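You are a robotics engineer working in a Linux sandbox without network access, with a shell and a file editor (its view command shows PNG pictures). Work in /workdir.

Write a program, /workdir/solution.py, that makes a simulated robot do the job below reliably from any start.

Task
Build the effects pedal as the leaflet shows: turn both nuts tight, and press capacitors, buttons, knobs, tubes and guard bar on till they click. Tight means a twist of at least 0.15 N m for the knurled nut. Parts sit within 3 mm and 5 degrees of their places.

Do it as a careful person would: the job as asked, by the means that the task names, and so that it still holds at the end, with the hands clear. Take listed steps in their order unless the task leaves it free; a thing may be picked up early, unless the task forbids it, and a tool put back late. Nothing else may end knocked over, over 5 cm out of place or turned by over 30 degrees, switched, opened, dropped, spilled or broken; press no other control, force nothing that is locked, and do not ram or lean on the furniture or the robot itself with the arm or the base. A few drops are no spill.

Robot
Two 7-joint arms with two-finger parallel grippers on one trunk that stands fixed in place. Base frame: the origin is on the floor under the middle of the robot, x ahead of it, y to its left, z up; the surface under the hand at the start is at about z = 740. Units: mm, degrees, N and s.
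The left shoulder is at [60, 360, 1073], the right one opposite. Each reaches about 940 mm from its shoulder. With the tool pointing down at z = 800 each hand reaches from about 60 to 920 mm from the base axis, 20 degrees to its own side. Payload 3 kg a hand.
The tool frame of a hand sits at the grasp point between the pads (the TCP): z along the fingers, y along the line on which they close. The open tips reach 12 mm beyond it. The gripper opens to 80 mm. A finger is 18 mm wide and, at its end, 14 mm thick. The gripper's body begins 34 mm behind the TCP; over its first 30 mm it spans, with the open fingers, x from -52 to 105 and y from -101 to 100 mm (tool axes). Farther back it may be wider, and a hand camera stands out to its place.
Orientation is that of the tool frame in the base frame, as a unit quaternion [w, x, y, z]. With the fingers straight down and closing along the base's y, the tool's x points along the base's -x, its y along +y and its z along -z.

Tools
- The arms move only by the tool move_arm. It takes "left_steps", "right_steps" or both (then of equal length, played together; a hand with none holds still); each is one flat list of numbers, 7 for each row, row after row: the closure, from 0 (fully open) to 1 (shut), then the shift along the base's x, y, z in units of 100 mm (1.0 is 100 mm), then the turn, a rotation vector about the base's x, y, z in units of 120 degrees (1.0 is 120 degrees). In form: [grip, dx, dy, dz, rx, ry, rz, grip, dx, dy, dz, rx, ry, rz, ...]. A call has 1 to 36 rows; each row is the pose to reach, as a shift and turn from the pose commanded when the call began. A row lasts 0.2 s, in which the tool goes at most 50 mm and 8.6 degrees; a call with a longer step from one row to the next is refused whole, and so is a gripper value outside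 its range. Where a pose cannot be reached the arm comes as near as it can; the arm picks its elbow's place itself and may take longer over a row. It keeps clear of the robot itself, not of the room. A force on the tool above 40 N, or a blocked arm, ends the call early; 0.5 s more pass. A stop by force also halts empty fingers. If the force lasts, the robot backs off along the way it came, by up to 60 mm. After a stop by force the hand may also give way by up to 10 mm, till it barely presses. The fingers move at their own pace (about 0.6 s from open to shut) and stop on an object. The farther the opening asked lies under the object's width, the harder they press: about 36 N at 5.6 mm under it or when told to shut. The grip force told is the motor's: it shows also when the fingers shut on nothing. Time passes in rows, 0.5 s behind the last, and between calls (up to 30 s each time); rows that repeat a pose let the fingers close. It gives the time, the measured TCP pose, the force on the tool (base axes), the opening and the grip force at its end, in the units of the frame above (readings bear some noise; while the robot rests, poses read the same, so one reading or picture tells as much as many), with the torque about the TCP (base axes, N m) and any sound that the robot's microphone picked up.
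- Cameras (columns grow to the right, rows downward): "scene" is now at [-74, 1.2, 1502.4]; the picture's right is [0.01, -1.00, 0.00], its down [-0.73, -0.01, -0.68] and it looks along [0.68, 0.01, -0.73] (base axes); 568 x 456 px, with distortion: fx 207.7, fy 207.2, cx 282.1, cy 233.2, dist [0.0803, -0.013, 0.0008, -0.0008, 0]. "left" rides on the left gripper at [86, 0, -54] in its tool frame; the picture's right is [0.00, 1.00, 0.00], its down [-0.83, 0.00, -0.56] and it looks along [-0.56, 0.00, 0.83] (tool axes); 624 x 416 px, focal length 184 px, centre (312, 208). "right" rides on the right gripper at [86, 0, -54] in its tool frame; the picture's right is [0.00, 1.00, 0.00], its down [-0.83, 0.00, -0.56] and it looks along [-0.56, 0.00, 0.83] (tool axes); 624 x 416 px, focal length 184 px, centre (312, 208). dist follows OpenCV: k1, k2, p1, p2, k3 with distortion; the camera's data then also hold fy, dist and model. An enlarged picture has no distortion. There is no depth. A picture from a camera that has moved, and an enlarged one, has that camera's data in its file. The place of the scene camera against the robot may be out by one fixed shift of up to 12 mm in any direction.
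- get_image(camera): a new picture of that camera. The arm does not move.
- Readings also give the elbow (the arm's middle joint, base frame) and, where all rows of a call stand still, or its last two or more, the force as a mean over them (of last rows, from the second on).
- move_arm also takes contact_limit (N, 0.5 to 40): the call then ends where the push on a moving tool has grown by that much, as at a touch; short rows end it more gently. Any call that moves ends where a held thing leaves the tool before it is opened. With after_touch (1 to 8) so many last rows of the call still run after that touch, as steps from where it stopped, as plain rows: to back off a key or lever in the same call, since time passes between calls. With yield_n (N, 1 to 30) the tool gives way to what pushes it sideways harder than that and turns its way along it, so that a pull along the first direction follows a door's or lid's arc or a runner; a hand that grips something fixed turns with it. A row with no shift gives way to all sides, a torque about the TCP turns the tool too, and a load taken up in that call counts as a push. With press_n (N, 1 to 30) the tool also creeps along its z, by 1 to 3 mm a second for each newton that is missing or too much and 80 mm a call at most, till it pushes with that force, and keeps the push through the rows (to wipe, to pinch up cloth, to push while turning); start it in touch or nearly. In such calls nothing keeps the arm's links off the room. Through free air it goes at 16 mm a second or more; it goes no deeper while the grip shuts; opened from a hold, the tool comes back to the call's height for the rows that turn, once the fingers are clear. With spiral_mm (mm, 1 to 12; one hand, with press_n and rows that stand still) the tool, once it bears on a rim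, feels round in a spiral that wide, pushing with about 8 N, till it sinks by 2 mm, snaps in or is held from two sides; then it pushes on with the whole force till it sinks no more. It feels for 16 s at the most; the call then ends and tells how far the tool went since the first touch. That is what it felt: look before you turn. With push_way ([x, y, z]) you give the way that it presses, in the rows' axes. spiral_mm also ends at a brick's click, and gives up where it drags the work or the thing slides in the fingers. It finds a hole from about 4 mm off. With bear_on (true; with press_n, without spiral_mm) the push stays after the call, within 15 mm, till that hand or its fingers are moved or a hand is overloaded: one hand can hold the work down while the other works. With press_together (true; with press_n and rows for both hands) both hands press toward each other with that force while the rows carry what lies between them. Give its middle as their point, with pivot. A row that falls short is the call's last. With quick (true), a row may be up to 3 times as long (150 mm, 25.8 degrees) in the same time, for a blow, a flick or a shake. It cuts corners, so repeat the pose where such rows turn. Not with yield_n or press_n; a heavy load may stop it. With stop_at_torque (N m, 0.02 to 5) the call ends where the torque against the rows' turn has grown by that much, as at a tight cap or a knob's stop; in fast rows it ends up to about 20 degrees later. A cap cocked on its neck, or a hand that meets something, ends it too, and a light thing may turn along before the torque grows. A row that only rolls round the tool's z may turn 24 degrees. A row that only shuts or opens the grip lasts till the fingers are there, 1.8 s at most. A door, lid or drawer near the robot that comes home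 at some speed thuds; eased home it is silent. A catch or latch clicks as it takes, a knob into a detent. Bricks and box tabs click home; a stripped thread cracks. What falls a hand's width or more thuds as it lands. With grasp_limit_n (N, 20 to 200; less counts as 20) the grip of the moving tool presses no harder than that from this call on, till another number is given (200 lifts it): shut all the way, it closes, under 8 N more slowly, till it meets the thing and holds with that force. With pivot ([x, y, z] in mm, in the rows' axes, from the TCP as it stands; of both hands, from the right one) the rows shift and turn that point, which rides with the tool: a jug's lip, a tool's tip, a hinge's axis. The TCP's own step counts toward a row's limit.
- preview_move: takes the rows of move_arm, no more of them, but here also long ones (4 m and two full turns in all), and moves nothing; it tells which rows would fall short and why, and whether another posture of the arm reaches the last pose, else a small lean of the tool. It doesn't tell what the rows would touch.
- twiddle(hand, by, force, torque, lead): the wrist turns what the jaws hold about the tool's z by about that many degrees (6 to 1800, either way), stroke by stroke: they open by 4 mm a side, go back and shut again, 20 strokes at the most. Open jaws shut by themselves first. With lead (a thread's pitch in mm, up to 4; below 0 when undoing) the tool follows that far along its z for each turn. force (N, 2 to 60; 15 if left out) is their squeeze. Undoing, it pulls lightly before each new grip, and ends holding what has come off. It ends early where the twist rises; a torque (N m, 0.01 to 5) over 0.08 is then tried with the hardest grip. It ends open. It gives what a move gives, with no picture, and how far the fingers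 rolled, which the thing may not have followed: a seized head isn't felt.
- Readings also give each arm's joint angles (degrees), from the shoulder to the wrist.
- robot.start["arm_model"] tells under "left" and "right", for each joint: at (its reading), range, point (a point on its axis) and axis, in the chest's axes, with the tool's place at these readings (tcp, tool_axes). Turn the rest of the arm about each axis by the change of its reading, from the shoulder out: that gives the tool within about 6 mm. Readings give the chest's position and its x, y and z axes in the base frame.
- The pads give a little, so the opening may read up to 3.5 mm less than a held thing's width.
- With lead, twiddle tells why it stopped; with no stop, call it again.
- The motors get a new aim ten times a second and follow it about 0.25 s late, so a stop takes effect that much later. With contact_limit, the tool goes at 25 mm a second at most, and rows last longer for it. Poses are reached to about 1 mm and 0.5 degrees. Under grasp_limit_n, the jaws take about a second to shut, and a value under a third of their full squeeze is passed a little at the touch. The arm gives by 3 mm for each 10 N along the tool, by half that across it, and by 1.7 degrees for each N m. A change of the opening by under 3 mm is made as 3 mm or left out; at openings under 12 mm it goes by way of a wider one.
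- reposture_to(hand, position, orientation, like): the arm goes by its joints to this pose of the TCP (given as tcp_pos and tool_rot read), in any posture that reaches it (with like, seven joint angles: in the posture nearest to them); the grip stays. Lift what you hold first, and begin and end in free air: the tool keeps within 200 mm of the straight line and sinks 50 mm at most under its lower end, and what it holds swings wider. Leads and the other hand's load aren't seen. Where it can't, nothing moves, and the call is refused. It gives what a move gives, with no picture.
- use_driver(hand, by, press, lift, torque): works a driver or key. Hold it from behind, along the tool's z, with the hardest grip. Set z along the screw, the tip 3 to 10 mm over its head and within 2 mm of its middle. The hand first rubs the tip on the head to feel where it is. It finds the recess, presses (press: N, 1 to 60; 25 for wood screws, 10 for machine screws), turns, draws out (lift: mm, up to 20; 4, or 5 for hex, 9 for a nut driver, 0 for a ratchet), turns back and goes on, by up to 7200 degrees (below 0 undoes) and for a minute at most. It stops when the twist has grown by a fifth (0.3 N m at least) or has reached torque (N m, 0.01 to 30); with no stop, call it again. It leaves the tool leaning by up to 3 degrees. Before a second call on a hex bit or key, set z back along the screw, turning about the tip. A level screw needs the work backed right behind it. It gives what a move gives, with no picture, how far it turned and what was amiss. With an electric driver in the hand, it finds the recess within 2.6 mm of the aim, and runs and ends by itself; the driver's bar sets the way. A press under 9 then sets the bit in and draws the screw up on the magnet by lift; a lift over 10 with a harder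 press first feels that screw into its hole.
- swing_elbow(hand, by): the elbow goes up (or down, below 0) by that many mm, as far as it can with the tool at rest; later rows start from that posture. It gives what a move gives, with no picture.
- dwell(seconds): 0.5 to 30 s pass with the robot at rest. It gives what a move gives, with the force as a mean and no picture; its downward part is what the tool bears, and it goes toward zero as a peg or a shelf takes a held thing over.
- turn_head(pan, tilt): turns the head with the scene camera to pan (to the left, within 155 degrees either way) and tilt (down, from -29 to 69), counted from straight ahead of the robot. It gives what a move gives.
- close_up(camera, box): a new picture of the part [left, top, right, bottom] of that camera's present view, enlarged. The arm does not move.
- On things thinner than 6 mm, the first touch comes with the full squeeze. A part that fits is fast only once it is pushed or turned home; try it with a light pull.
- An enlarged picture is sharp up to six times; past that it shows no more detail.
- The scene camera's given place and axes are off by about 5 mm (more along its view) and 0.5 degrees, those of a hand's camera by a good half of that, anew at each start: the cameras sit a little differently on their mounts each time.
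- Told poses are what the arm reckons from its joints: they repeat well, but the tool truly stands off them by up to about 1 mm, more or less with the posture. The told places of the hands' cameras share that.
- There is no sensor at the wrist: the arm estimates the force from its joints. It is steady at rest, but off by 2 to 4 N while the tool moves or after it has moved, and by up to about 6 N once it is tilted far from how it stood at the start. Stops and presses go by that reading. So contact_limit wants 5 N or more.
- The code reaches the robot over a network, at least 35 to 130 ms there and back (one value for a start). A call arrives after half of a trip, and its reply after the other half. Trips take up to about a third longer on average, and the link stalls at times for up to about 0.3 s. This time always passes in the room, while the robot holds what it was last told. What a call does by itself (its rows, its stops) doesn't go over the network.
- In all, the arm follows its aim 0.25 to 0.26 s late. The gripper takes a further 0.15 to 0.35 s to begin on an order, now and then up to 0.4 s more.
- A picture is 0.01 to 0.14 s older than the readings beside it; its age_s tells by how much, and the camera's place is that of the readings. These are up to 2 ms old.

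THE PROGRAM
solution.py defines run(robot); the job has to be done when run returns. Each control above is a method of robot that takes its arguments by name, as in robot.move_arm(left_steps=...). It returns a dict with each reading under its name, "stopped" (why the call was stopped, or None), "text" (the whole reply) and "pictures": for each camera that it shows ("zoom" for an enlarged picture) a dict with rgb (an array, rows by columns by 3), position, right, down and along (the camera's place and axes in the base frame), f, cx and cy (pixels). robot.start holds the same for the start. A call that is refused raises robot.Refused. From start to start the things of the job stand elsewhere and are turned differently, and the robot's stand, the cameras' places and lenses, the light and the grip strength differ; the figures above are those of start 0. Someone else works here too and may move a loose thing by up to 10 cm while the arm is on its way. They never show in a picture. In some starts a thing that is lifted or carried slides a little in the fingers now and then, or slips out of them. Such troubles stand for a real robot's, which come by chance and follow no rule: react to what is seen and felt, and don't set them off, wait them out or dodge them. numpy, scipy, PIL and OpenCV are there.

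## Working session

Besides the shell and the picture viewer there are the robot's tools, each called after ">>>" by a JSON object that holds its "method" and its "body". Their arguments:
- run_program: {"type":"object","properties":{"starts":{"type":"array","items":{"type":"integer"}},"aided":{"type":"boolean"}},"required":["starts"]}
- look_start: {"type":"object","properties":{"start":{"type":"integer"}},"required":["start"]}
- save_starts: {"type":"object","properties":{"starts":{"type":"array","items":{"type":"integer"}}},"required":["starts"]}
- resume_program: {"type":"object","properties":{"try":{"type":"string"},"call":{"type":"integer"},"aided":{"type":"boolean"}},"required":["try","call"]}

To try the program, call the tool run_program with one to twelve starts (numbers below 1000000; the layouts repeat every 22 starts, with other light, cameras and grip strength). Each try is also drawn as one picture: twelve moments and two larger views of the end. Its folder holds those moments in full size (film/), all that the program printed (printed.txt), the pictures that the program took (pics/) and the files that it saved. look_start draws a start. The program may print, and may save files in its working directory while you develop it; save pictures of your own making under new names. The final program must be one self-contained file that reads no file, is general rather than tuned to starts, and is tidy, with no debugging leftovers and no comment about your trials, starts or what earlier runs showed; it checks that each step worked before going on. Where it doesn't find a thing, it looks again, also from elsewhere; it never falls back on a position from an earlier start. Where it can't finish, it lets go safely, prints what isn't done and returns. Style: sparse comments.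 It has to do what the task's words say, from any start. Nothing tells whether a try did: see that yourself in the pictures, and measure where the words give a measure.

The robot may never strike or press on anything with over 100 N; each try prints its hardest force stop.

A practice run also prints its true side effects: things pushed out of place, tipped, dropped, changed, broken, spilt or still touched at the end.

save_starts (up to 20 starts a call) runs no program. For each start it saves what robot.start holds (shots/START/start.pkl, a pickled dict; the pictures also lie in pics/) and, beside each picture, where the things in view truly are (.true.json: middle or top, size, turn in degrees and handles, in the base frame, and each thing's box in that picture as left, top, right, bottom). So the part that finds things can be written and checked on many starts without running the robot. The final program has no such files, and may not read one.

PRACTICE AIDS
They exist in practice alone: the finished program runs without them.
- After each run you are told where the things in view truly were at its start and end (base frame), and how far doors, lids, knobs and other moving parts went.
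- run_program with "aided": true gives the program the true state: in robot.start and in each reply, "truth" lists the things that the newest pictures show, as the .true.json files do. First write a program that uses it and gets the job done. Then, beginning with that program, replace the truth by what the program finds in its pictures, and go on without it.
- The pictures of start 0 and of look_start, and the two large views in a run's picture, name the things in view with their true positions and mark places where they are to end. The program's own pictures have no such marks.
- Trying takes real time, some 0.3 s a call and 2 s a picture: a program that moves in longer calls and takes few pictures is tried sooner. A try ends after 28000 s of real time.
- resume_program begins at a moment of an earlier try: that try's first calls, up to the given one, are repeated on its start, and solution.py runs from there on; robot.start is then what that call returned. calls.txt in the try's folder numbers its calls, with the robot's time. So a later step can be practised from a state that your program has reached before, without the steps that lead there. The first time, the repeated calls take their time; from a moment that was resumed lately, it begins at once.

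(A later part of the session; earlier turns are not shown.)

```bash
cd /workdir; ls; wc -l src/*.py; cat src/70_job.py
```

```text
build.py
dev
ed.py
lg.py
mont.py
pics
runs
shots
solution.py
src
src_bak_012
start0
truth.py
    31 src/05_dev.py
   167 src/10_geometry.py
   257 src/20_edges.py
   235 src/30_arms.py
   191 src/35_parts.py
   357 src/40_sight.py
   315 src/50_plans.py
   118 src/60_moves.py
   253 src/65_watch.py
   467 src/70_job.py
  2391 total


# ---------------------------------------------------------------- handling parts


class Handler(Watcher):
    """Picks parts up, passes them from hand to hand and puts them down."""

    def lower(self, arm, goal, way):
        """Goes gently along a way to the goal; gives how far short of it a touch stopped the hand."""
        arm.move(goal, step=3, contact_limit=7)
        return float((goal.p - arm.pose.p) @ way)

    def take(self, arm, thing, grasp):
        opening = arm.opening
        width = arm.grip(0)
        if not grasp.least < width < grasp.width + 3:
            if width < 3:
                self.bench.mistakes.append((thing.kind, thing.pose.p))
            arm.grip(opening)
            raise Lost(f"the fingers shut at {width:.0f} mm on the {thing.kind.name}")
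        arm.load, arm.grasp, arm.in_hand = thing, grasp, arm.pose.inv @ thing.pose
        arm.in_hand.p[1] -= (arm.in_hand @ grasp.hold.p)[1]

    def let_go(self, arm, gap):
        thing, arm.load = arm.load, None
        thing.pose = arm.pose @ arm.in_hand
        self.bench.things.append(thing)
        arm.grip(arm.grasp.width + (4 if arm.grasp.in_holes else gap))

    def pick(self, thing, reach):
        arm, up = reach.arm, reach.grasp.way_out(reach.tool)
        arm.opening = reach.opening
        self.go(arm, reach.tool.shifted(HOVER * up))
        before = thing.pose
        shown = self.landmark(thing)
        if self.bench.screened(shown.points, arm.pose @ EYE, [thing, shown]) < 0.3:
            self.update(thing, [arm.look(shown.points, 10)], 6)
        if norm(before.gap(thing.pose)[:3]) > 7 or norm(before.gap(thing.pose)[3:]) > 12:
            raise Trouble(f"the {thing.kind.name} has moved")
        tool = thing.pose @ before.inv @ reach.tool
        clear = min(HOVER, thing.bounds[1][2] - (tool @ finger_points(0))[:, 2].min() + 4)
        if reach.grasp.in_holes:
            clear = 10
        arm.move(tool.shifted(HOVER * up), step=10)
        arm.settle(tool.shifted(clear * up))
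        short = self.lower(arm, tool, -up)
        log('pick', thing.kind.name, arm.name, 'short', short, arm.pose.gap(tool))  #DEV
        if short > 3:
            arm.failures.append(reach.tool)
            raise Trouble(f"the fingers met something beside the {thing.kind.name}")
        self.take(arm, thing, reach.grasp)
        self.bench.things.remove(thing)
        arm.origin, up = arm.pose @ arm.in_hand, up if shown is thing else Z
        arm.move(arm.pose.shifted(10 * up), step=5)
        arm.move(tool.shifted(HOVER * up), step=12)

    def put_down(self, arm, pose):
        thing = arm.load
        self.go(arm, pose.shifted(HOVER * Z) @ arm.in_hand.inv)
        self.sight_load(arm)
        tool = pose @ arm.in_hand.inv
        arm.settle(tool.shifted(12 * Z))
        self.lower(arm, tool.shifted(-0.8 * Z), -Z)
        self.let_go(arm, 8)
        if arm.grasp.tipped is not None and pose is not arm.origin:
            thing.pose = at_rest(thing.kind, thing.pose, self.bench)
        thing.inspected = False
        arm.move(arm.pose.shifted(HOVER * arm.grasp.way_out(arm.pose)), step=12)

    def carry(self, thing, onward=None, bench=None):
        """Moves a part to a better place, if there is a way to; tells whether there was."""
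        reach = fetching(self.bench, self.arms, thing)
        spot = reach and putting(bench or self.bench, reach.arm, reach.grasp, thing, None if upset(thing) else onward)
        log('CARRY', thing.kind.name, reach and (reach.arm.name, round(float(reach.cost), 1), reach.opening, round(angle(reach.tool.axis, -Z))), 'to', spot and spot.pose.p)  #DEV
        if spot:
            self.pick(thing, reach)
            self.put_down(reach.arm, spot.pose)
            thing.carried = True
        return bool(spot)

    def hand_over(self, giver, grasp):
        """The giver holds the part out aslant, beside the pedal, and the other hand takes it by its top."""
        taker, thing = self.rig.other(giver), giver.load
        y = self.base.pose.p[1]
        centre = vec(590, y - 150 * np.sign(y), self.bench.level + 140)
        yaw = 0 if thing.kind is BAR else 90 * giver.side
        wanted = Pose(centre, turn(X, 45 * giver.side) @ downward(yaw)) @ grasp.hold.inv
        self.go(giver, min((wanted @ Pose(R=turn(Z, a)) @ giver.grasp.hold for a in (0, 180)), key=lambda t: t.axis[2]))
        self.sight_load(giver)
        thing.pose = aligned(thing.kind, giver.pose @ giver.in_hand, wanted)
        out, depth = thing.pose.axis, 18 if thing.kind is BAR else thing.kind.half
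        taker.opening = grasp.width + 14
        self.travel(taker, (thing.pose @ grasp.hold).shifted((depth + 72) * out))
        try:
            taker.move((thing.pose @ grasp.hold).shifted((depth + 22) * out), step=15)
            picture = taker.look(thing.points, 8)
            fit = Fit(thing.kind, thing.pose, [picture], (1.5, 1.5, 1.5, 1, 1, 1), (3, 2, 1.2, 0.8, 0.5))
            log('handover', picture.id, fit.quality, fit.seen, thing.pose.gap(fit.pose), true_of(thing.kind.name, fit.pose.p))  #DEV
            if fit.quality > 0.35:
                thing.pose = aligned(thing.kind, fit.pose, thing.pose)
            tool = thing.pose @ grasp.hold
            taker.settle(tool.shifted((depth + 3) * out))
            self.lower(taker, tool, -out)
            taker.settle(tool)
            self.take(taker, thing, grasp)
        except Trouble:
            taker.move(taker.pose.shifted(70 * out), step=15)
            raise
        giver.load = None
        taker.origin = next((stood(stand) for stand in self.bench.of(STAND) if thing.kind is BAR), None)
        giver.grip(giver.grasp.width + 14)
        giver.move(giver.pose.shifted(-70 * giver.pose.axis), step=20)
        self.park(giver)
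        return taker

    def free_hands(self):
        """Lifts the hands clear, and puts down what they hold."""
        for arm in self.arms:
            if room(self.bench, arm.pose, arm.width) < 10:
                way = arm.grasp.way_out(arm.pose) if arm.grasp else rise(arm.pose)
                arm.move(arm.pose.shifted(HOVER * way), step=10)
        for arm in self.arms:
            if arm.load:
                spot = putting(self.bench, arm, arm.grasp, arm.load)
                if not spot and not arm.origin:
                    raise Trouble(f"there is no place for the {arm.load.kind.name}")
                if not spot and arm.load.kind is BAR:
                    arm.origin = min(alike(BAR, arm.origin), key=lambda pose: arm.strain(pose @ arm.in_hand.inv))
                self.put_down(arm, spot.pose if spot else arm.origin)


# ---------------------------------------------------------------- fitting parts

TORQUE = 0.3
RUN_DOWN = 2050


class Fitter(Handler):
    """Takes a held part into its seat and makes it fast."""

    def planner(self, kind):
        seats = [self.place(seat) for seat in self.seats if seat.kind is kind and not seat.thing]
        return Planner(self.bench, self.arms, kind, seats)

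    @property
    def clicked(self):
        return "snap" in self.rig.heard or "click" in self.rig.heard

    def peek(self, arm, tool, target):
        """A pose near the tool's from which the camera looks down past the load onto the target."""
        back = -unit(tool.R[:, 0] * vec(1, 1, 0))
        P, options = target + grid((-30, 0, 30), (-30, 0, 30), [0]), []
        for shift, height in grid((0, 30, 60, 90, 120, 150), (30, 60, 90, 130)):
            pose = tool.shifted(shift * back + height * Z)
            eye = pose @ EYE
            load = pose @ arm.in_hand
            cost = (arm.strain(pose) + angle(eye - target, Z) / 10 + norm(pose.p - tool.p) / 50
                    + 10 * hidden(load.inv @ P, load.inv @ eye, arm.load.kind.solids, -3).mean()
                    + 10 * np.mean((P - eye) @ back < -0.15 * (eye[2] - target[2])))
            options.append((cost + 20 * ramp(self.leeway(arm, pose), 12, 4), pose))
        return min(options, key=lambda option: option[0])[1]

    def line_up(self, arm):
        """Brings the load just over a seat; gives that seat and how the part is turned in it."""
        kind = arm.load.kind
        reach = self.planner(kind).seating(arm, arm.grasp)
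        if not reach:
            raise Trouble(f"the {arm.name} hand can't bring the {kind.name} to its place")
        seat = min((s for s in self.seats if s.kind is kind and not s.thing), key=lambda s: norm(self.place(s).p - reach.pose.p))
        attitude = self.place(seat).inv @ reach.pose

        def over():
            return (self.place(seat) @ attitude).shifted((seat.entry + 12) * Z) @ arm.in_hand.inv

        self.go(arm, self.peek(arm, over(), self.place(seat).p))
        pictures = [self.look_at_pedal(arm)]
        if not self.sight_pedal(pictures):
            raise Lost("the pedal is not where it was")
        self.sight_load(arm)
        self.travel(arm, over())
        self.sight_load(arm)
        if kind is not COVER:
            pictures.append(self.look_at_pedal(arm))
            if not self.sight_pedal(pictures, 0):
                raise Lost("the pedal is not where it was")
        host = self.member(seat.host)
        fit = self.sight_member(host, pictures, (0.5, 0.5, 0.05, 0.02, 0.02, 0.3))
        if fit.quality > 0.5:
            host.pose = fit.pose
        return seat, attitude

    def insert(self, arm, seat, tool):
        """Lowers the load into its seat, feeling round where it rests on a rim; tells whether it went in."""
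        def above():
            return arm.pose.p[2] - tool.p[2]

        play = 8.5 if seat.kind is NUT else 2.5
        arm.settle(tool.shifted((seat.entry + 2.5) * Z))
        self.rig.heard = ""
        self.lower(arm, tool.shifted(-3 * Z), -Z)
        log('lower', seat.kind.name, arm.pose.p - tool.p, self.clicked)  #DEV
        if seat.snaps and not self.clicked:
            arm.push(10)
            log('pressed', 10, arm.pose.p - tool.p, self.clicked)  #DEV
        before = np.inf
        while not self.clicked and play < above() < before - 1.5:
            before = above()
            DEV['tag'] = 'rim'; arm.look(self.place(seat).p, 30 if not seat.kind.big else 80)  #DEV
            arm.push(12, spiral_mm=3)
            log('SPIRAL', arm.pose.p - tool.p, self.clicked)  #DEV
        for force in (20, 30):
            if seat.snaps and not self.clicked and above() > -4:
                arm.push(force)
                log('pressed', force, arm.pose.p - tool.p, self.clicked)  #DEV
        dragged = (arm.pose.p - tool.p) * vec(1, 1, 0)
        if norm(dragged) > 2.5:
            self.move_pedal(self.base.pose.shifted(dragged))
        return self.clicked or -4 < above() < play

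    def seat_load(self, arm):
        """Brings the load into a seat and lets go of it; gives that seat."""
        thing = arm.load
        for _ in range(3):
            seat, attitude = self.line_up(arm)
            try:
                inserted = self.insert(arm, seat, self.place(seat) @ attitude @ arm.in_hand.inv)
            except Lost as slip:
                thing.pose = (self.place(seat) @ attitude).shifted(0.6 * seat.entry * Z)
                self.bench.things.append(thing)
                raise Trouble(str(slip)) from slip
            if inserted:
                self.let_go(arm, 10 if thing.kind is NUT else 4.4)
                thing.pose, thing.fixed, seat.thing = self.place(seat) @ attitude, True, thing
                return seat
            log('RETRY')  #DEV
            arm.move(arm.pose.shifted((seat.entry + 10) * Z), step=6)
        raise Trouble(f"the {thing.kind.name} does not go into its place")

    def run_down(self, arm, p):
        """Spins the nut under the hand most of the way down its thread, with a light grip."""
        opening, left = arm.opening, RUN_DOWN
        while left > 30:
            arm.roll(p + 1.8 * Z, 130)
            arm.grip(0, squeeze=20)
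            stroke = -arm.roll(p + 1.1 * Z, max(-130, 130 - left))
            log('nut stroke', stroke, arm.width, arm.pose.p - p, arm.force)  #DEV
            arm.grip(opening)
            left -= max(stroke, 60)

    def tighten(self, arm, p):
        """Turns the nut under the hand till the twist reaches the torque; tells whether it did."""
        for _ in range(4):
            arm.move(Pose((*arm.pose.p[:2], p[2] + 1.5), arm.pose.R), step=3)
            reply = self.rig.call("twiddle", hand=arm.name, by=480, lead=1, torque=TORQUE)
            log('nut above', (arm.pose.p - p), arm.width)  #DEV
            arm.opening = arm.width
            if "torque asked" in reply["text"]:
                return True
        return False

    def press_home(self, arm, tool):
        """Presses a part that stands in its seat with the shut fingertips; tells whether it clicked."""
        self.rig.heard = ""
        self.lower(arm, tool.shifted(-5 * Z), -Z)
        for force in (20, 30):
            if not self.clicked:
                arm.push(force)
        log('PRESS HOME', arm.pose.p - tool.p, self.clicked)  #DEV
        return self.clicked

    def shown_at(self, thing, arm, sides):
        """The pose in which pictures show a part that has just been let go, or None if it is not about its seat."""
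        pictures = [self.look_at_pedal(arm)]
        for aside in (0, *sides):
            if aside:
                side = bearing(pictures[0].camera.p - thing.pose.p) + aside
                pictures.append(self.view(self.outline, 190, 4, [side], self.pedal))
            if self.sight_pedal(pictures):
                fit = self.sight_member(thing, pictures, (0.7, 0.7, 4, 2, 2, 2))
                if fit.quality > 0.45:
                    return fit.pose
        return None

    def check(self, arm, seat, fast):
        """Lifts the hand off a part, and judges it by its looks and by whether it felt fast."""
        thing = seat.thing
        arm.move(arm.pose.shifted((HOVER + 20) * arm.grasp.way_out(arm.pose)), step=12)
        DEV['tag'] = 'done'  #DEV
        clicked = seat.snaps and fast
        shown = self.shown_at(thing, arm, () if clicked else (70, -70))
        off = shown and thing.pose.gap(shown)
        there = shown and norm(off[:3]) < 2.5 and norm(off[3:]) < 3
        seat.done = clicked or there and (fast or seat.snaps and seat.tries > 0 and off[2] < 1)
        seat.tries += 1
        log('DONE' if seat.done else 'NOT DONE', thing.kind.name, true_of(thing.kind.name, thing.pose.p), 't', DEV['t'])  #DEV
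        if seat.done and not seat.snaps and thing.kind is not NUT:
            thing.pose = shown
        started = shown and norm(off[:2]) < 2.5 and norm(off[3:]) < 6 and (seat.snaps and seat.tries < 2 or thing.kind is NUT)
        if not seat.done and not started:
            thing.pose, thing.fixed, seat.thing, seat.tries = shown or thing.pose, False, None, 0
            raise Trouble(f"the {thing.kind.name} does not sit in its place")

    def mount(self, arm):
        seat = self.seat_load(arm)
        fast = self.clicked or not seat.snaps
        if seat.kind is NUT:
            p = vec(*arm.pose.p[:2], (seat.thing.pose @ arm.grasp.hold).p[2])
            self.run_down(arm, p)
            fast = self.tighten(arm, p)
        self.check(arm, seat, fast)

    def finish(self, seat):
        """Goes back to a part that is in its seat but not yet fast."""
        thing = seat.thing
        grasps = seating_grasps(NUT)[:1] if seat.kind is NUT else pressing_grasps(seat.kind)
        reach = best_reach(self.bench, [(arm, grasp, grasp.cost) for arm in self.arms for grasp in grasps],
                           alike(seat.kind, thing.pose), own=thing)
        if not reach:
            raise Trouble(f"no hand gets at the {seat.kind.name}")
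        arm, hold = reach.arm, thing.pose.inv @ reach.tool
        arm.grasp, arm.opening = reach.grasp, reach.opening
        self.go(arm, reach.tool.shifted(HOVER * Z))
        if not self.sight_pedal([self.look_at_pedal(arm)]):
            raise Lost("the pedal is not where it was")
        tool = thing.pose @ hold
        arm.settle(tool.shifted((seat.entry + 3) * Z))
        if seat.kind is NUT:
            fast = self.lower(arm, tool.shifted(1.5 * Z), -Z) < 3 and self.tighten(arm, tool.p)
        else:
            fast = self.press_home(arm, tool)
        self.check(arm, seat, fast)


# ---------------------------------------------------------------- the job


class Job(Fitter):
    """Works through the leaflet, and gets over what comes between."""

    def __init__(self, robot):
        super().__init__(robot)
        self.current, self.misses = None, Counter()

    def loose(self, kind):
        return [thing for thing in self.bench.of(kind) if not thing.fixed]

    def advance(self, kind):
        """Takes one part of a kind a stage further, if one is left: to its seat, or to where it can be taken for it."""
        seats = [seat for seat in self.seats if seat.kind is kind and not seat.done]
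        started = next((seat for seat in seats if seat.thing), None)
        if started:
            self.finish(started)
        elif seats:
            self.bring(kind)
        return bool(seats)

    def bring(self, kind):
        if not self.loose(kind):
            self.misses[kind] += 1
            raise (Lost if self.misses[kind] < 3 else Stuck)(f"no {kind.name} is to be found")
        planner = self.planner(kind)
        thing = self.current = min(self.loose(kind), key=lambda t: t.setbacks - t.score - t.inspected / 2)
        if not thing.inspected:
            self.inspect(thing)
        reach = planner.pick(thing, thing.pose)
        log('PLAN', kind.name, thing.pose.p, reach and (reach.arm.name, round(float(reach.cost), 1), reach.opening), 't', DEV['t'])  #DEV
        awkward = not reach or reach.cost > 14 and not thing.carried and kind is not BAR
        if awkward and self.carry(thing, lambda pose: planner.pick(thing, pose)):
            return
        if not reach:
            return self.make_room(thing)
        arm, lying = reach.arm, planner.lying(thing.pose)
        self.pick(thing, reach)
        if lying:
            arm = self.hand_over(arm, planner.taking(self.rig.other(arm)).grasp)
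        self.mount(arm)

    def make_room(self, thing):
        """Moves away a neighbour that keeps the hands from a part."""
        def gap(other):
            return other.distance(thing.points).min()

        def in_the_way(others):
            return fetching(self.bench.with_things(t for t in self.bench.things if t not in others), self.arms, thing)

        near = sorted((t for t in self.bench.things if t is not thing and not t.fixed and gap(t) < 100), key=gap)
        if near and in_the_way(near):
            other = self.current = next((t for t in near if in_the_way([t])), near[0])
            self.inspect(other)
            if self.carry(other):
                return
        raise Trouble(f"there is no way to take the {thing.kind.name}")

    def grown(self, thing):
        """The bench with the pedal as it will be when it is the part's turn, and a little nearer to the part."""
        things = [t for t in self.bench.things if t not in self.pedal and (t.fixed or t.kind.round or t.kind is BAR)]
        hosts = {BASE: self.base.pose.shifted(4 * unit((thing.pose.p - self.base.pose.p) * vec(1, 1, 0)))}
        things.append(Thing(BASE, hosts[BASE]))
        for seat in self.seats[:max(k for k, s in enumerate(self.seats) if s.kind is thing.kind)]:
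            hosts[seat.kind] = hosts[seat.host] @ seat.place
            things.append(Thing(seat.kind, hosts[seat.kind]))
        return self.bench.with_things(things)

    def clear_around(self):
        """Moves away a small part that the hands couldn't get at once the pedal has grown; tells whether there was one."""
        for thing in [t for t in self.bench.things if t.kind.round and not t.fixed and not t.cleared and t.setbacks < 2]:
            grown = self.grown(thing)
            reach = self.base.distance(thing.points).min() > 100 or fetching(grown, self.arms, thing)
            if not reach or reach is not True and reach.cost > 12:
                log('CLEAR', thing.kind.name, thing.pose.p, reach and reach.cost)  #DEV
                self.current = thing
                self.inspect(thing)
                self.carry(thing, bench=grown.with_things({*grown.things, *self.bench.things}))
                thing.cleared = True
                return True
            thing.cleared = True
        return False

    def persist(self, step, kind, tries):
        """Repeats a step while it finds work. After a trouble frees the hands, and looks round if things have moved."""
        stale = None
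        for _ in range(tries):
            self.current = None
            try:
                self.free_hands()
                if stale:
                    self.survey(stale)
                    stale = None
                if not step():
                    return True
            except Trouble as trouble:
                log('TROUBLE', trouble)  #DEV
                if isinstance(trouble, Lost):
                    stale = self.current.kind if self.current else stale or kind
                if self.current:
                    self.current.setbacks, self.current.inspected = self.current.setbacks + 1, False
        return False

    def work(self):
        if not self.persist(self.set_up, None, 3):
            raise Stuck("the pedal's base is not to be found")
        dump_bench(self)  #DEV
        for kind, count in Counter(seat.kind for seat in self.seats).items():
            if kind in (BOARD, COVER):
                self.persist(self.clear_around, kind, 10)
            if not self.persist(lambda: self.advance(kind), kind, 6 + 7 * count):
                raise Stuck(f"the {kind.name} could not be fitted")

    def withdraw(self):
        self.persist(lambda: False, None, 3)
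        for arm in self.arms:
            if arm.load:
                continue
            self.park(arm)


def run(robot):
    job = Job(robot)
    DEV['job'] = job  #DEV
    try:
        job.work()
    except Stuck as reason:
        print("Stopped:", reason)
    job.withdraw()
    missing = [seat.kind.name for seat in job.seats if not seat.done]
    print("Not done: " + ", ".join(missing) if missing else "The pedal is built.")
```

```bash
cd /workdir; cat src/05_dev.py src/10_geometry.py src/30_arms.py
```

```text
import time, pickle, numpy as np
DEV = dict(log=None, n=0, pics=[], tag='', t0=time.time(), truth=None, t=0)
def log(*a):
    if DEV['log'] is None: DEV['log'] = open('log.txt', 'w') if DEV.get('live') else __import__('sys').stdout
    with np.printoptions(precision=1, suppress=True, linewidth=200):
        print(*[round(float(x), 2) if isinstance(x, (float, np.floating)) else x for x in a], file=DEV['log'], flush=True)
def note_call(tool, args, r):
    DEV['n'] += 1
    if r.get('truth'): DEV['truth'] = r['truth']
    DEV['t'] = r.get('t', DEV['t'])
    if tool == 'close_up': return
    h = args.get('hand') or ('left' if 'left_steps' in args else 'right')
    extra = [l[:170] for l in r['text'].split('\n') if not l.startswith(('left_', 'right_', 'chest', 'head', 't:', 'stops so far')) and 'joints allow' not in l]
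    opt = {k: v for k, v in args.items() if not k.endswith('steps') and k not in ('hand', 'position', 'orientation', 'like')}
    log(f"  .{DEV['n']} {tool[:4]} {h[0]}", r.get(h + '_tcp_pos'), 'F', r.get(h + '_contact_force'), 'w', r.get(h + '_width'), 'j', [int(v) for v in r.get(h + '_joint angles', [])], opt or '', *extra)
def note_picture(p, arm):
    p.id = len(DEV['pics'])
    DEV['pics'].append(dict(n=DEV['n'], tag=DEV['tag'], hand=arm.name, tool=(p.tool.p, p.tool.R), cam=(p.mount.pose.p, p.mount.pose.R), cast=p.mount.cast,
        arms=[((a.pose.p, a.pose.R), a.width) for a in arm.rig.arms], truth=DEV['truth'],
        loads=[a.load and (a.load.kind.name, a.in_hand.p.copy(), a.in_hand.R.copy()) for a in arm.rig.arms],
        things=[(t.kind.name, t.pose.p, t.pose.R, t.fixed) for t in DEV['job'].bench.things if t.kind.edges], level=DEV['job'].bench.level))
    DEV['tag'] = ''
    pickle.dump(DEV['pics'], open('index.pkl', 'wb'))
def true_of(name, near):
    ts = [t for t in DEV['truth'] or [] if name.split()[-1] in t['name'] and (name.split()[0] in t['name'])]
    if not ts: return ''
    t = min(ts, key=lambda t: np.linalg.norm(np.array(t['centre']) - near))
    return f"TRUE d {(np.array(t['centre']) - near).round(1)} tilt {t['tilt']} yaw {t['yaw']}"
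def dump_bench(job):
    b = job.bench
    pickle.dump(dict(middle=b.middle, mat=(b.mat.p, b.mat.R), half=b.half, bare=np.packbits(b.bare), things=[(t.kind.name, t.pose.p, t.pose.R, t.kind.solids[0].__dict__ if t.kind.name == 'holder' else None) for t in b.things]), open('bench.pkl', 'wb'))
from collections import Counter
from copy import copy
from functools import cache, cached_property

import cv2
import numpy as np
from scipy.spatial.transform import Rotation

X, Y, Z = np.eye(3)


def vec(*v):
    return np.array(v, float)


def norm(v):
    return float(np.linalg.norm(v))


def unit(v):
    return v / (np.linalg.norm(v, axis=-1, keepdims=True) + 1e-12)


def grid(*axes):
    return np.stack(np.meshgrid(*axes, indexing="ij"), -1).reshape(-1, len(axes)).astype(float)


def ramp(v, lo, hi):
    return np.clip((v - lo) / (hi - lo), 0, 1)


def spin(rotvec):
    return cv2.Rodrigues(np.radians(np.asarray(rotvec, float)))[0]


def turn(axis, degrees):
    return spin(unit(axis) * degrees)


def rotvec(R):
    return Rotation.from_matrix(R).as_rotvec(degrees=True)


def angle(a, b):
    return float(np.degrees(np.arccos(np.clip(unit(a) @ unit(b), -1, 1))))


def swing(a, b):
    """The smallest rotation that takes direction a to direction b."""
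    axis = np.cross(a, b)
    if norm(axis) < 1e-9:
        axis = np.cross(a, X if abs(a[0]) < 0.9 * norm(a) else Y)
    return turn(axis, angle(a, b))


def heading(degrees):
    return vec(np.cos(np.radians(degrees)), np.sin(np.radians(degrees)), 0)


def bearing(v):
    return float(np.degrees(np.arctan2(v[1], v[0])))


def wrap(degrees, period=360):
    return (degrees + period / 2) % period - period / 2


class Pose:
    def __init__(self, p=(0, 0, 0), R=None):
        self.p = np.array(p, float)
        self.R = np.eye(3) if R is None else np.array(R, float)

    def __matmul__(self, other):
        if isinstance(other, Pose):
            return Pose(self.p + self.R @ other.p, self.R @ other.R)
        return np.asarray(other, float) @ self.R.T + self.p

    @property
    def inv(self):
        return Pose(-self.R.T @ self.p, self.R.T)

    @property
    def axis(self):
        return self.R[:, 2]

    def shifted(self, d):
        return Pose(self.p + d, self.R)

    def nudged(self, d):
        return Pose(self.p + d[:3], spin(d[3:6]) @ self.R)

    def toward(self, other, share):
        return self.nudged(share * self.gap(other))

    def gap(self, other):
        return np.r_[other.p - self.p, rotvec(other.R @ self.R.T)]


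class Box:
    def __init__(self, x, y, z):
        self.lo, self.hi = np.sort(np.array([x, y, z], float)).T

    @cached_property
    def points(self):
        P = grid(*(np.linspace(a, b, int((b - a) / 12) + 2) for a, b in zip(self.lo, self.hi)))
        return P[self.distance(P) > -0.01]

    def span(self, eye, rays, inset):
        rays = np.where(abs(rays) < 1e-9, 1e-9, rays)
        a, b = (self.lo + inset - eye) / rays, (self.hi - inset - eye) / rays
        return np.minimum(a, b).max(-1), np.maximum(a, b).min(-1)

    def distance(self, P):
        d = np.maximum(self.lo - P, P - self.hi)
        return np.linalg.norm(np.maximum(d, 0), axis=-1) + np.minimum(d.max(-1), 0)


class Post:
    """An upright cylinder."""

    def __init__(self, r, z, at=(0, 0)):
        self.r, self.z, self.at = r, z, np.array(at, float)

    @cached_property
    def points(self):
        levels = np.linspace(*self.z, int((self.z[1] - self.z[0]) / 12) + 2)
        return vec(*[vec(*self.at, z) + self.r * heading(a) for z in levels for a in range(0, 360, 45)])

    def span(self, eye, rays, inset):
        e, d = eye[:2] - self.at, rays[..., :2]
        a, b = (d * d).sum(-1) + 1e-12, d @ e
        disc = b * b - a * (e @ e - (self.r - inset) ** 2)
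        root = np.sqrt(np.maximum(disc, 0))
        dz = np.where(abs(rays[..., 2]) < 1e-9, 1e-9, rays[..., 2])
        lo, hi = (self.z[0] + inset - eye[2]) / dz, (self.z[1] - inset - eye[2]) / dz
        near = np.maximum((-b - root) / a, np.minimum(lo, hi))
        far = np.minimum((-b + root) / a, np.maximum(lo, hi))
        return near, np.where(disc > 0, far, -np.inf)

    def distance(self, P):
        radial = np.linalg.norm(P[..., :2] - self.at, axis=-1) - self.r
        axial = np.maximum(self.z[0] - P[..., 2], P[..., 2] - self.z[1])
        outside = np.hypot(np.maximum(radial, 0), np.maximum(axial, 0))
        return outside + np.minimum(np.maximum(radial, axial), 0)


class Placed:
    def __init__(self, solid, pose):
        self.solid, self.pose = solid, pose

    @property
    def points(self):
        return self.pose @ self.solid.points

    def span(self, eye, rays, inset):
        return self.solid.span(self.pose.inv @ eye, rays @ self.pose.R, inset)

    def distance(self, P):
        return self.solid.distance(self.pose.inv @ P)


def hidden(P, eye, solids, inset):
    out = np.zeros(P.shape[:-1], bool)
    for solid in solids:
        near, far = solid.span(eye, P - eye, inset)
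        out |= (near < far) & (near < 1) & (far > 0)
    return out


# ---------------------------------------------------------------- the arms

DOWN = np.diag([-1.0, 1.0, -1.0])
TIP, PAD, FINGER = 12.1, 8.75, 14.1
EYE = vec(85.7, 0, -53.8)


class Trouble(Exception):
    """Something went otherwise than planned."""


class Lost(Trouble):
    """Things are no longer where they were seen."""


class Stuck(Exception):
    """The job can't be finished."""


def downward(yaw):
    return turn(Z, yaw) @ DOWN


def hand_solids(width):
    steps = ((0, FINGER, -6.4, TIP), (8, 20, -15, -6.4), (9, 26, -34, -15))
    fingers = [Box((-PAD, PAD), (s * (width / 2 + a), s * (width / 2 + b)), (lo, hi))
               for s in (-1, 1) for a, b, lo, hi in steps]
    return fingers + [Box((-12, 12), (-101, 101), (-50, -34)), Box((-20, 20), (-101, 101), (-110, -50))]


def wrist_solids():
    return [Box((-52, 0), (-18, 18), (-90, -42)), Box((70, 106), (-13, 13), (-88, -44)), Post(48, (-135, -110)),
            Post(88, (-260, -135))]


@cache
def finger_points(width):
    levels = ((TIP, 4.5, 0, FINGER), (10.8, 7.4, 0, FINGER), (7.5, PAD, 0, FINGER), (3, PAD, 0, FINGER),
              (-2, PAD, 0, FINGER), (-7, PAD, 0, 15), (-14, 10, 12, 20), (-22, 11, 10, 26), (-29, 11, 10, 26))
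    return vec(*[(u * x, s * (width / 2 + y), z) for z, x, a, b in levels for s in (-1, 1)
                 for u in (-1, -0.35, 0.35, 1) for y in np.linspace(a, b, 4)])


def body_points():
    levels = ((11, -34, 88), (14, -46, 100), (16, -56, 101), (18, -66, 101), (20, -78, 101), (22, -89, 101), (23, -100, 101))
    P = [(s * x, y, z) for x, z, end in levels for s in (-1, 1) for y in np.linspace(-end, end, 19)]
    P += [(0, y, -34) for y in np.linspace(-88, 88, 19)] + [(0, s * end, z) for _, z, end in levels for s in (-1, 1)]
    P += list(grid((-28, -40, -52), (-18, -6, 6, 18), (-42, -58, -74, -90)))
    P += [(x, y, z) for x, z in ((88, -44), (79, -51), (70, -58), (97, -58), (84, -66), (106, -72), (60, -72), (48, -77), (36, -82))
          for y in (-13, 0, 13)]
    P += [r * heading(a) + z * Z for r, z in ((48, -110), (88, -135), (60, -200)) for a in range(0, 360, 15)]
    return vec(*P)


BODY = body_points()


class Arm:
    def __init__(self, rig, name):
        self.rig, self.robot, self.name = rig, rig.robot, name
        self.side = 1 if name == "left" else -1
        start = self.robot.start
        chest = Pose(start["chest position"], np.array(start["chest axes"]).T)
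        self.shoulder = chest @ start["arm_model"][name]["point"][0]
        self.lens = start["pictures"][name]
        axes = Rotation.from_matrix(vec(*(self.lens[key] for key in ("right", "down", "along"))).T)
        self.mount = Mount(self.pose.inv @ Pose(self.lens["position"], axes.as_matrix()))
        self.opening, self.squeeze, self.parked = 80.0, 200, False
        self.load = self.grasp = self.in_hand = self.origin = None
        self.failures = []

    def reading(self, key):
        return self.rig.state[f"{self.name}_{key}"]

    @property
    def pose(self):
        w, x, y, z = self.reading("tool_rot")
        return Pose(self.reading("tcp_pos"), Rotation.from_quat([x, y, z, w]).as_matrix())

    @property
    def width(self):
        return float(self.reading("width"))

    @property
    def force(self):
        return np.array(self.reading("contact_force"), float)

    def azimuth(self, p):
        return bearing(p - self.shoulder)

    def wrist(self, pose):
        """The tool's lean, its yaw, and how far that yaw is from the middle of the last joint's range."""
        lean = swing(-Z, pose.axis)
        middle = self.azimuth(pose.p - 207 * pose.axis) - 45 * self.side
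        off = wrap(bearing(-(lean.T @ pose.R)[:, 0]) - middle)
        return rotvec(lean), middle + off, off

    def slack(self, pose):
        """How much further the arm could stretch, in mm."""
        d = pose.p - 207 * pose.axis - self.shoulder
        along = d @ pose.axis
        return 719 - np.hypot(along, norm(d - along * pose.axis) - 88)

    def strain(self, pose):
        """How awkward the pose is for the arm; infinite if it is out of reach."""
        if pose.axis[2] > -0.5 or not 4 < (slack := self.slack(pose)) < 500:
            return np.inf
        twist, across = abs(self.wrist(pose)[2]), -self.side * pose.p[1]
        if twist > 150 or across > 320:
            return np.inf
        return float(3 * ramp(slack, 35, 0) + 3 * ramp(slack, 450, 500) + twist / 150 + 3 * ramp(twist, 120, 150)
                     + 6 * ramp(across, 60, 320) + 3 * (1 + pose.axis[2]))

    def dread(self, pose):
        """A cost for each time that the arm has failed at much the same pose."""
        return 5 * sum(norm(gap[:3]) < 15 and norm(gap[3:]) < 14 for gap in map(pose.gap, self.failures))

    def between(self, a, b, shares):
        (lean0, yaw0, _), (lean1, yaw1, _) = self.wrist(a), self.wrist(b)
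        return [Pose(a.p + s * (b.p - a.p), spin(lean0 + s * (lean1 - lean0)) @ downward(yaw0 + s * (yaw1 - yaw0)))
                for s in shares]

    def leg(self, a, b, step):
        (lean0, yaw0, _), (lean1, yaw1, _) = self.wrist(a), self.wrist(b)
        n = max(norm(b.p - a.p) / step, (norm(lean1 - lean0) + 1.1 * abs(yaw1 - yaw0)) / 8)
        pace = np.ones(int(np.ceil(n + 1e-6)))
        if n > 2 and step > 10:
            pace = np.r_[0.5, pace[1:], 0.5]
        return self.between(a, b, np.cumsum(pace) / pace.sum())

    def rows(self, poses):
        start = self.pose
        return [float(v) for pose in poses for v in (1 - self.opening / 80, *(start.gap(pose) / np.repeat([100, 120], 3)))]

    def play(self, poses, **options):
        self.parked = False
        reply = self.rig.call("move_arm", **{self.name + "_steps": self.rows(poses)}, **options)
        for arm in self.rig.arms:
            if arm.load and (arm.width < 0.7 * arm.grasp.least or arm is self and "left the tool" in reply["text"]):
                name, arm.load = arm.load.kind.name, None
                raise Lost(f"the {name} slipped out of the {arm.name} hand")
        return reply

    def path(self, goals, step):
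        stops = [self.pose, *goals]
        return [pose for a, b in zip(stops, goals) for pose in self.leg(a, b, step)]

    def move(self, *goals, step=45, **options):
        """Goes through the goals; tells whether it got to the last one unstopped."""
        path = self.path(goals, step)
        while path:
            n = 1
            while n < min(35, len(path)) and norm(self.pose.gap(path[n])[3:]) < 160:
                n += 1
            rows, path = path[:n], path[n:]
            reply = self.play(rows + rows[-1:], **options)
            miss = self.pose.gap(rows[-1])
            if reply["stopped"] or norm(miss[:3]) > 4 or norm(miss[3:]) > 1.5:
                return False
        return True

    def settle(self, goal):
        """Goes to a nearby goal, and works off what the joints' friction leaves of the way."""
        self.move(goal, step=20)
        for _ in range(2):
            miss = self.pose.gap(goal)
            if 0.3 < max(norm(miss[:2]), norm(miss[3:])) and norm(miss) < 5:
                self.play([goal] * 2)

    @property
    def twisted(self):
        return abs(self.reading("joint angles")[2]) > 70

    def untwist(self):
        """Brings the elbow back up over the line from the shoulder to the hand."""
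        like = [-self.side * self.azimuth(self.pose.p), 5, 0, 130, 0, 50, 0]
        try:
            self.rig.call("reposture_to", hand=self.name, position=list(self.reading("tcp_pos")),
                          orientation=list(self.reading("tool_rot")), like=like)
        except Trouble as refusal:
            log('refused', refusal)  #DEV
            self.rig.call("swing_elbow", hand=self.name, by=150)

    def roll(self, p, off):
        """Turns the tool, upright at a point, to a place in the last joint's range; gives how far it turned."""
        _, yaw, before = self.wrist(self.pose)
        self.move(Pose(p, downward(yaw - before + off)))
        return self.wrist(self.pose)[2] - before

    def push(self, force, rows=4, **options):
        return self.play([self.pose] * rows, press_n=force, push_way=[0, 0, -1], **options)

    def grip(self, opening, squeeze=200):
        self.opening = float(np.clip(opening, 0, 80))
        options = {"grasp_limit_n": squeeze} if squeeze != self.squeeze else {}
        self.squeeze = squeeze
        self.play([self.pose] * 3, **options)
        return self.width

    def look(self, points, margin=0.0):
        """An enlarged picture that takes in the points."""
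        height, width = self.lens["rgb"].shape[:2]
        v = (self.pose @ self.mount.pose).inv @ np.reshape(points, (-1, 3))
        depth = np.maximum(v[:, 2:], 30)
        uv = vec(self.lens["cx"], self.lens["cy"]) + self.lens["f"] * v[:, :2] / depth
        pad = self.lens["f"] * margin / depth * np.linalg.norm(v, axis=1, keepdims=True) / depth
        lo, hi, full = (uv - pad).min(0), (uv + pad).max(0), vec(width, height)
        size = full * np.clip(((hi - lo) / full).max(), 1 / 6, 1)
        corner = np.clip((lo + hi - size) / 2, 0, full - size)
        reply = self.rig.call("close_up", camera=self.name, box=[int(round(v)) for v in (*corner, *(corner + size))])
        blinds = [(arm.pose, hand_solids(arm.width)) for arm in self.rig.arms]
        picture = Picture(reply["pictures"]["zoom"], self.mount, self.pose, blinds)
        note_picture(picture, self)  #DEV
        return picture


class Rig:
    def __init__(self, robot):
        self.robot, self.state, self.heard = robot, dict(robot.start), ""
        self.arms = self.left, self.right = Arm(self, "left"), Arm(self, "right")

    def other(self, arm):
        return self.right if arm is self.left else self.left

    def call(self, tool, **arguments):
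        try:
            reply = getattr(self.robot, tool)(**arguments)
        except self.robot.Refused as refusal:
            raise Trouble(f"{tool} was refused: {refusal}") from refusal
        self.state.update(reply)
        self.heard += reply["text"]
        note_call(tool, arguments, reply)  #DEV
        return reply
```

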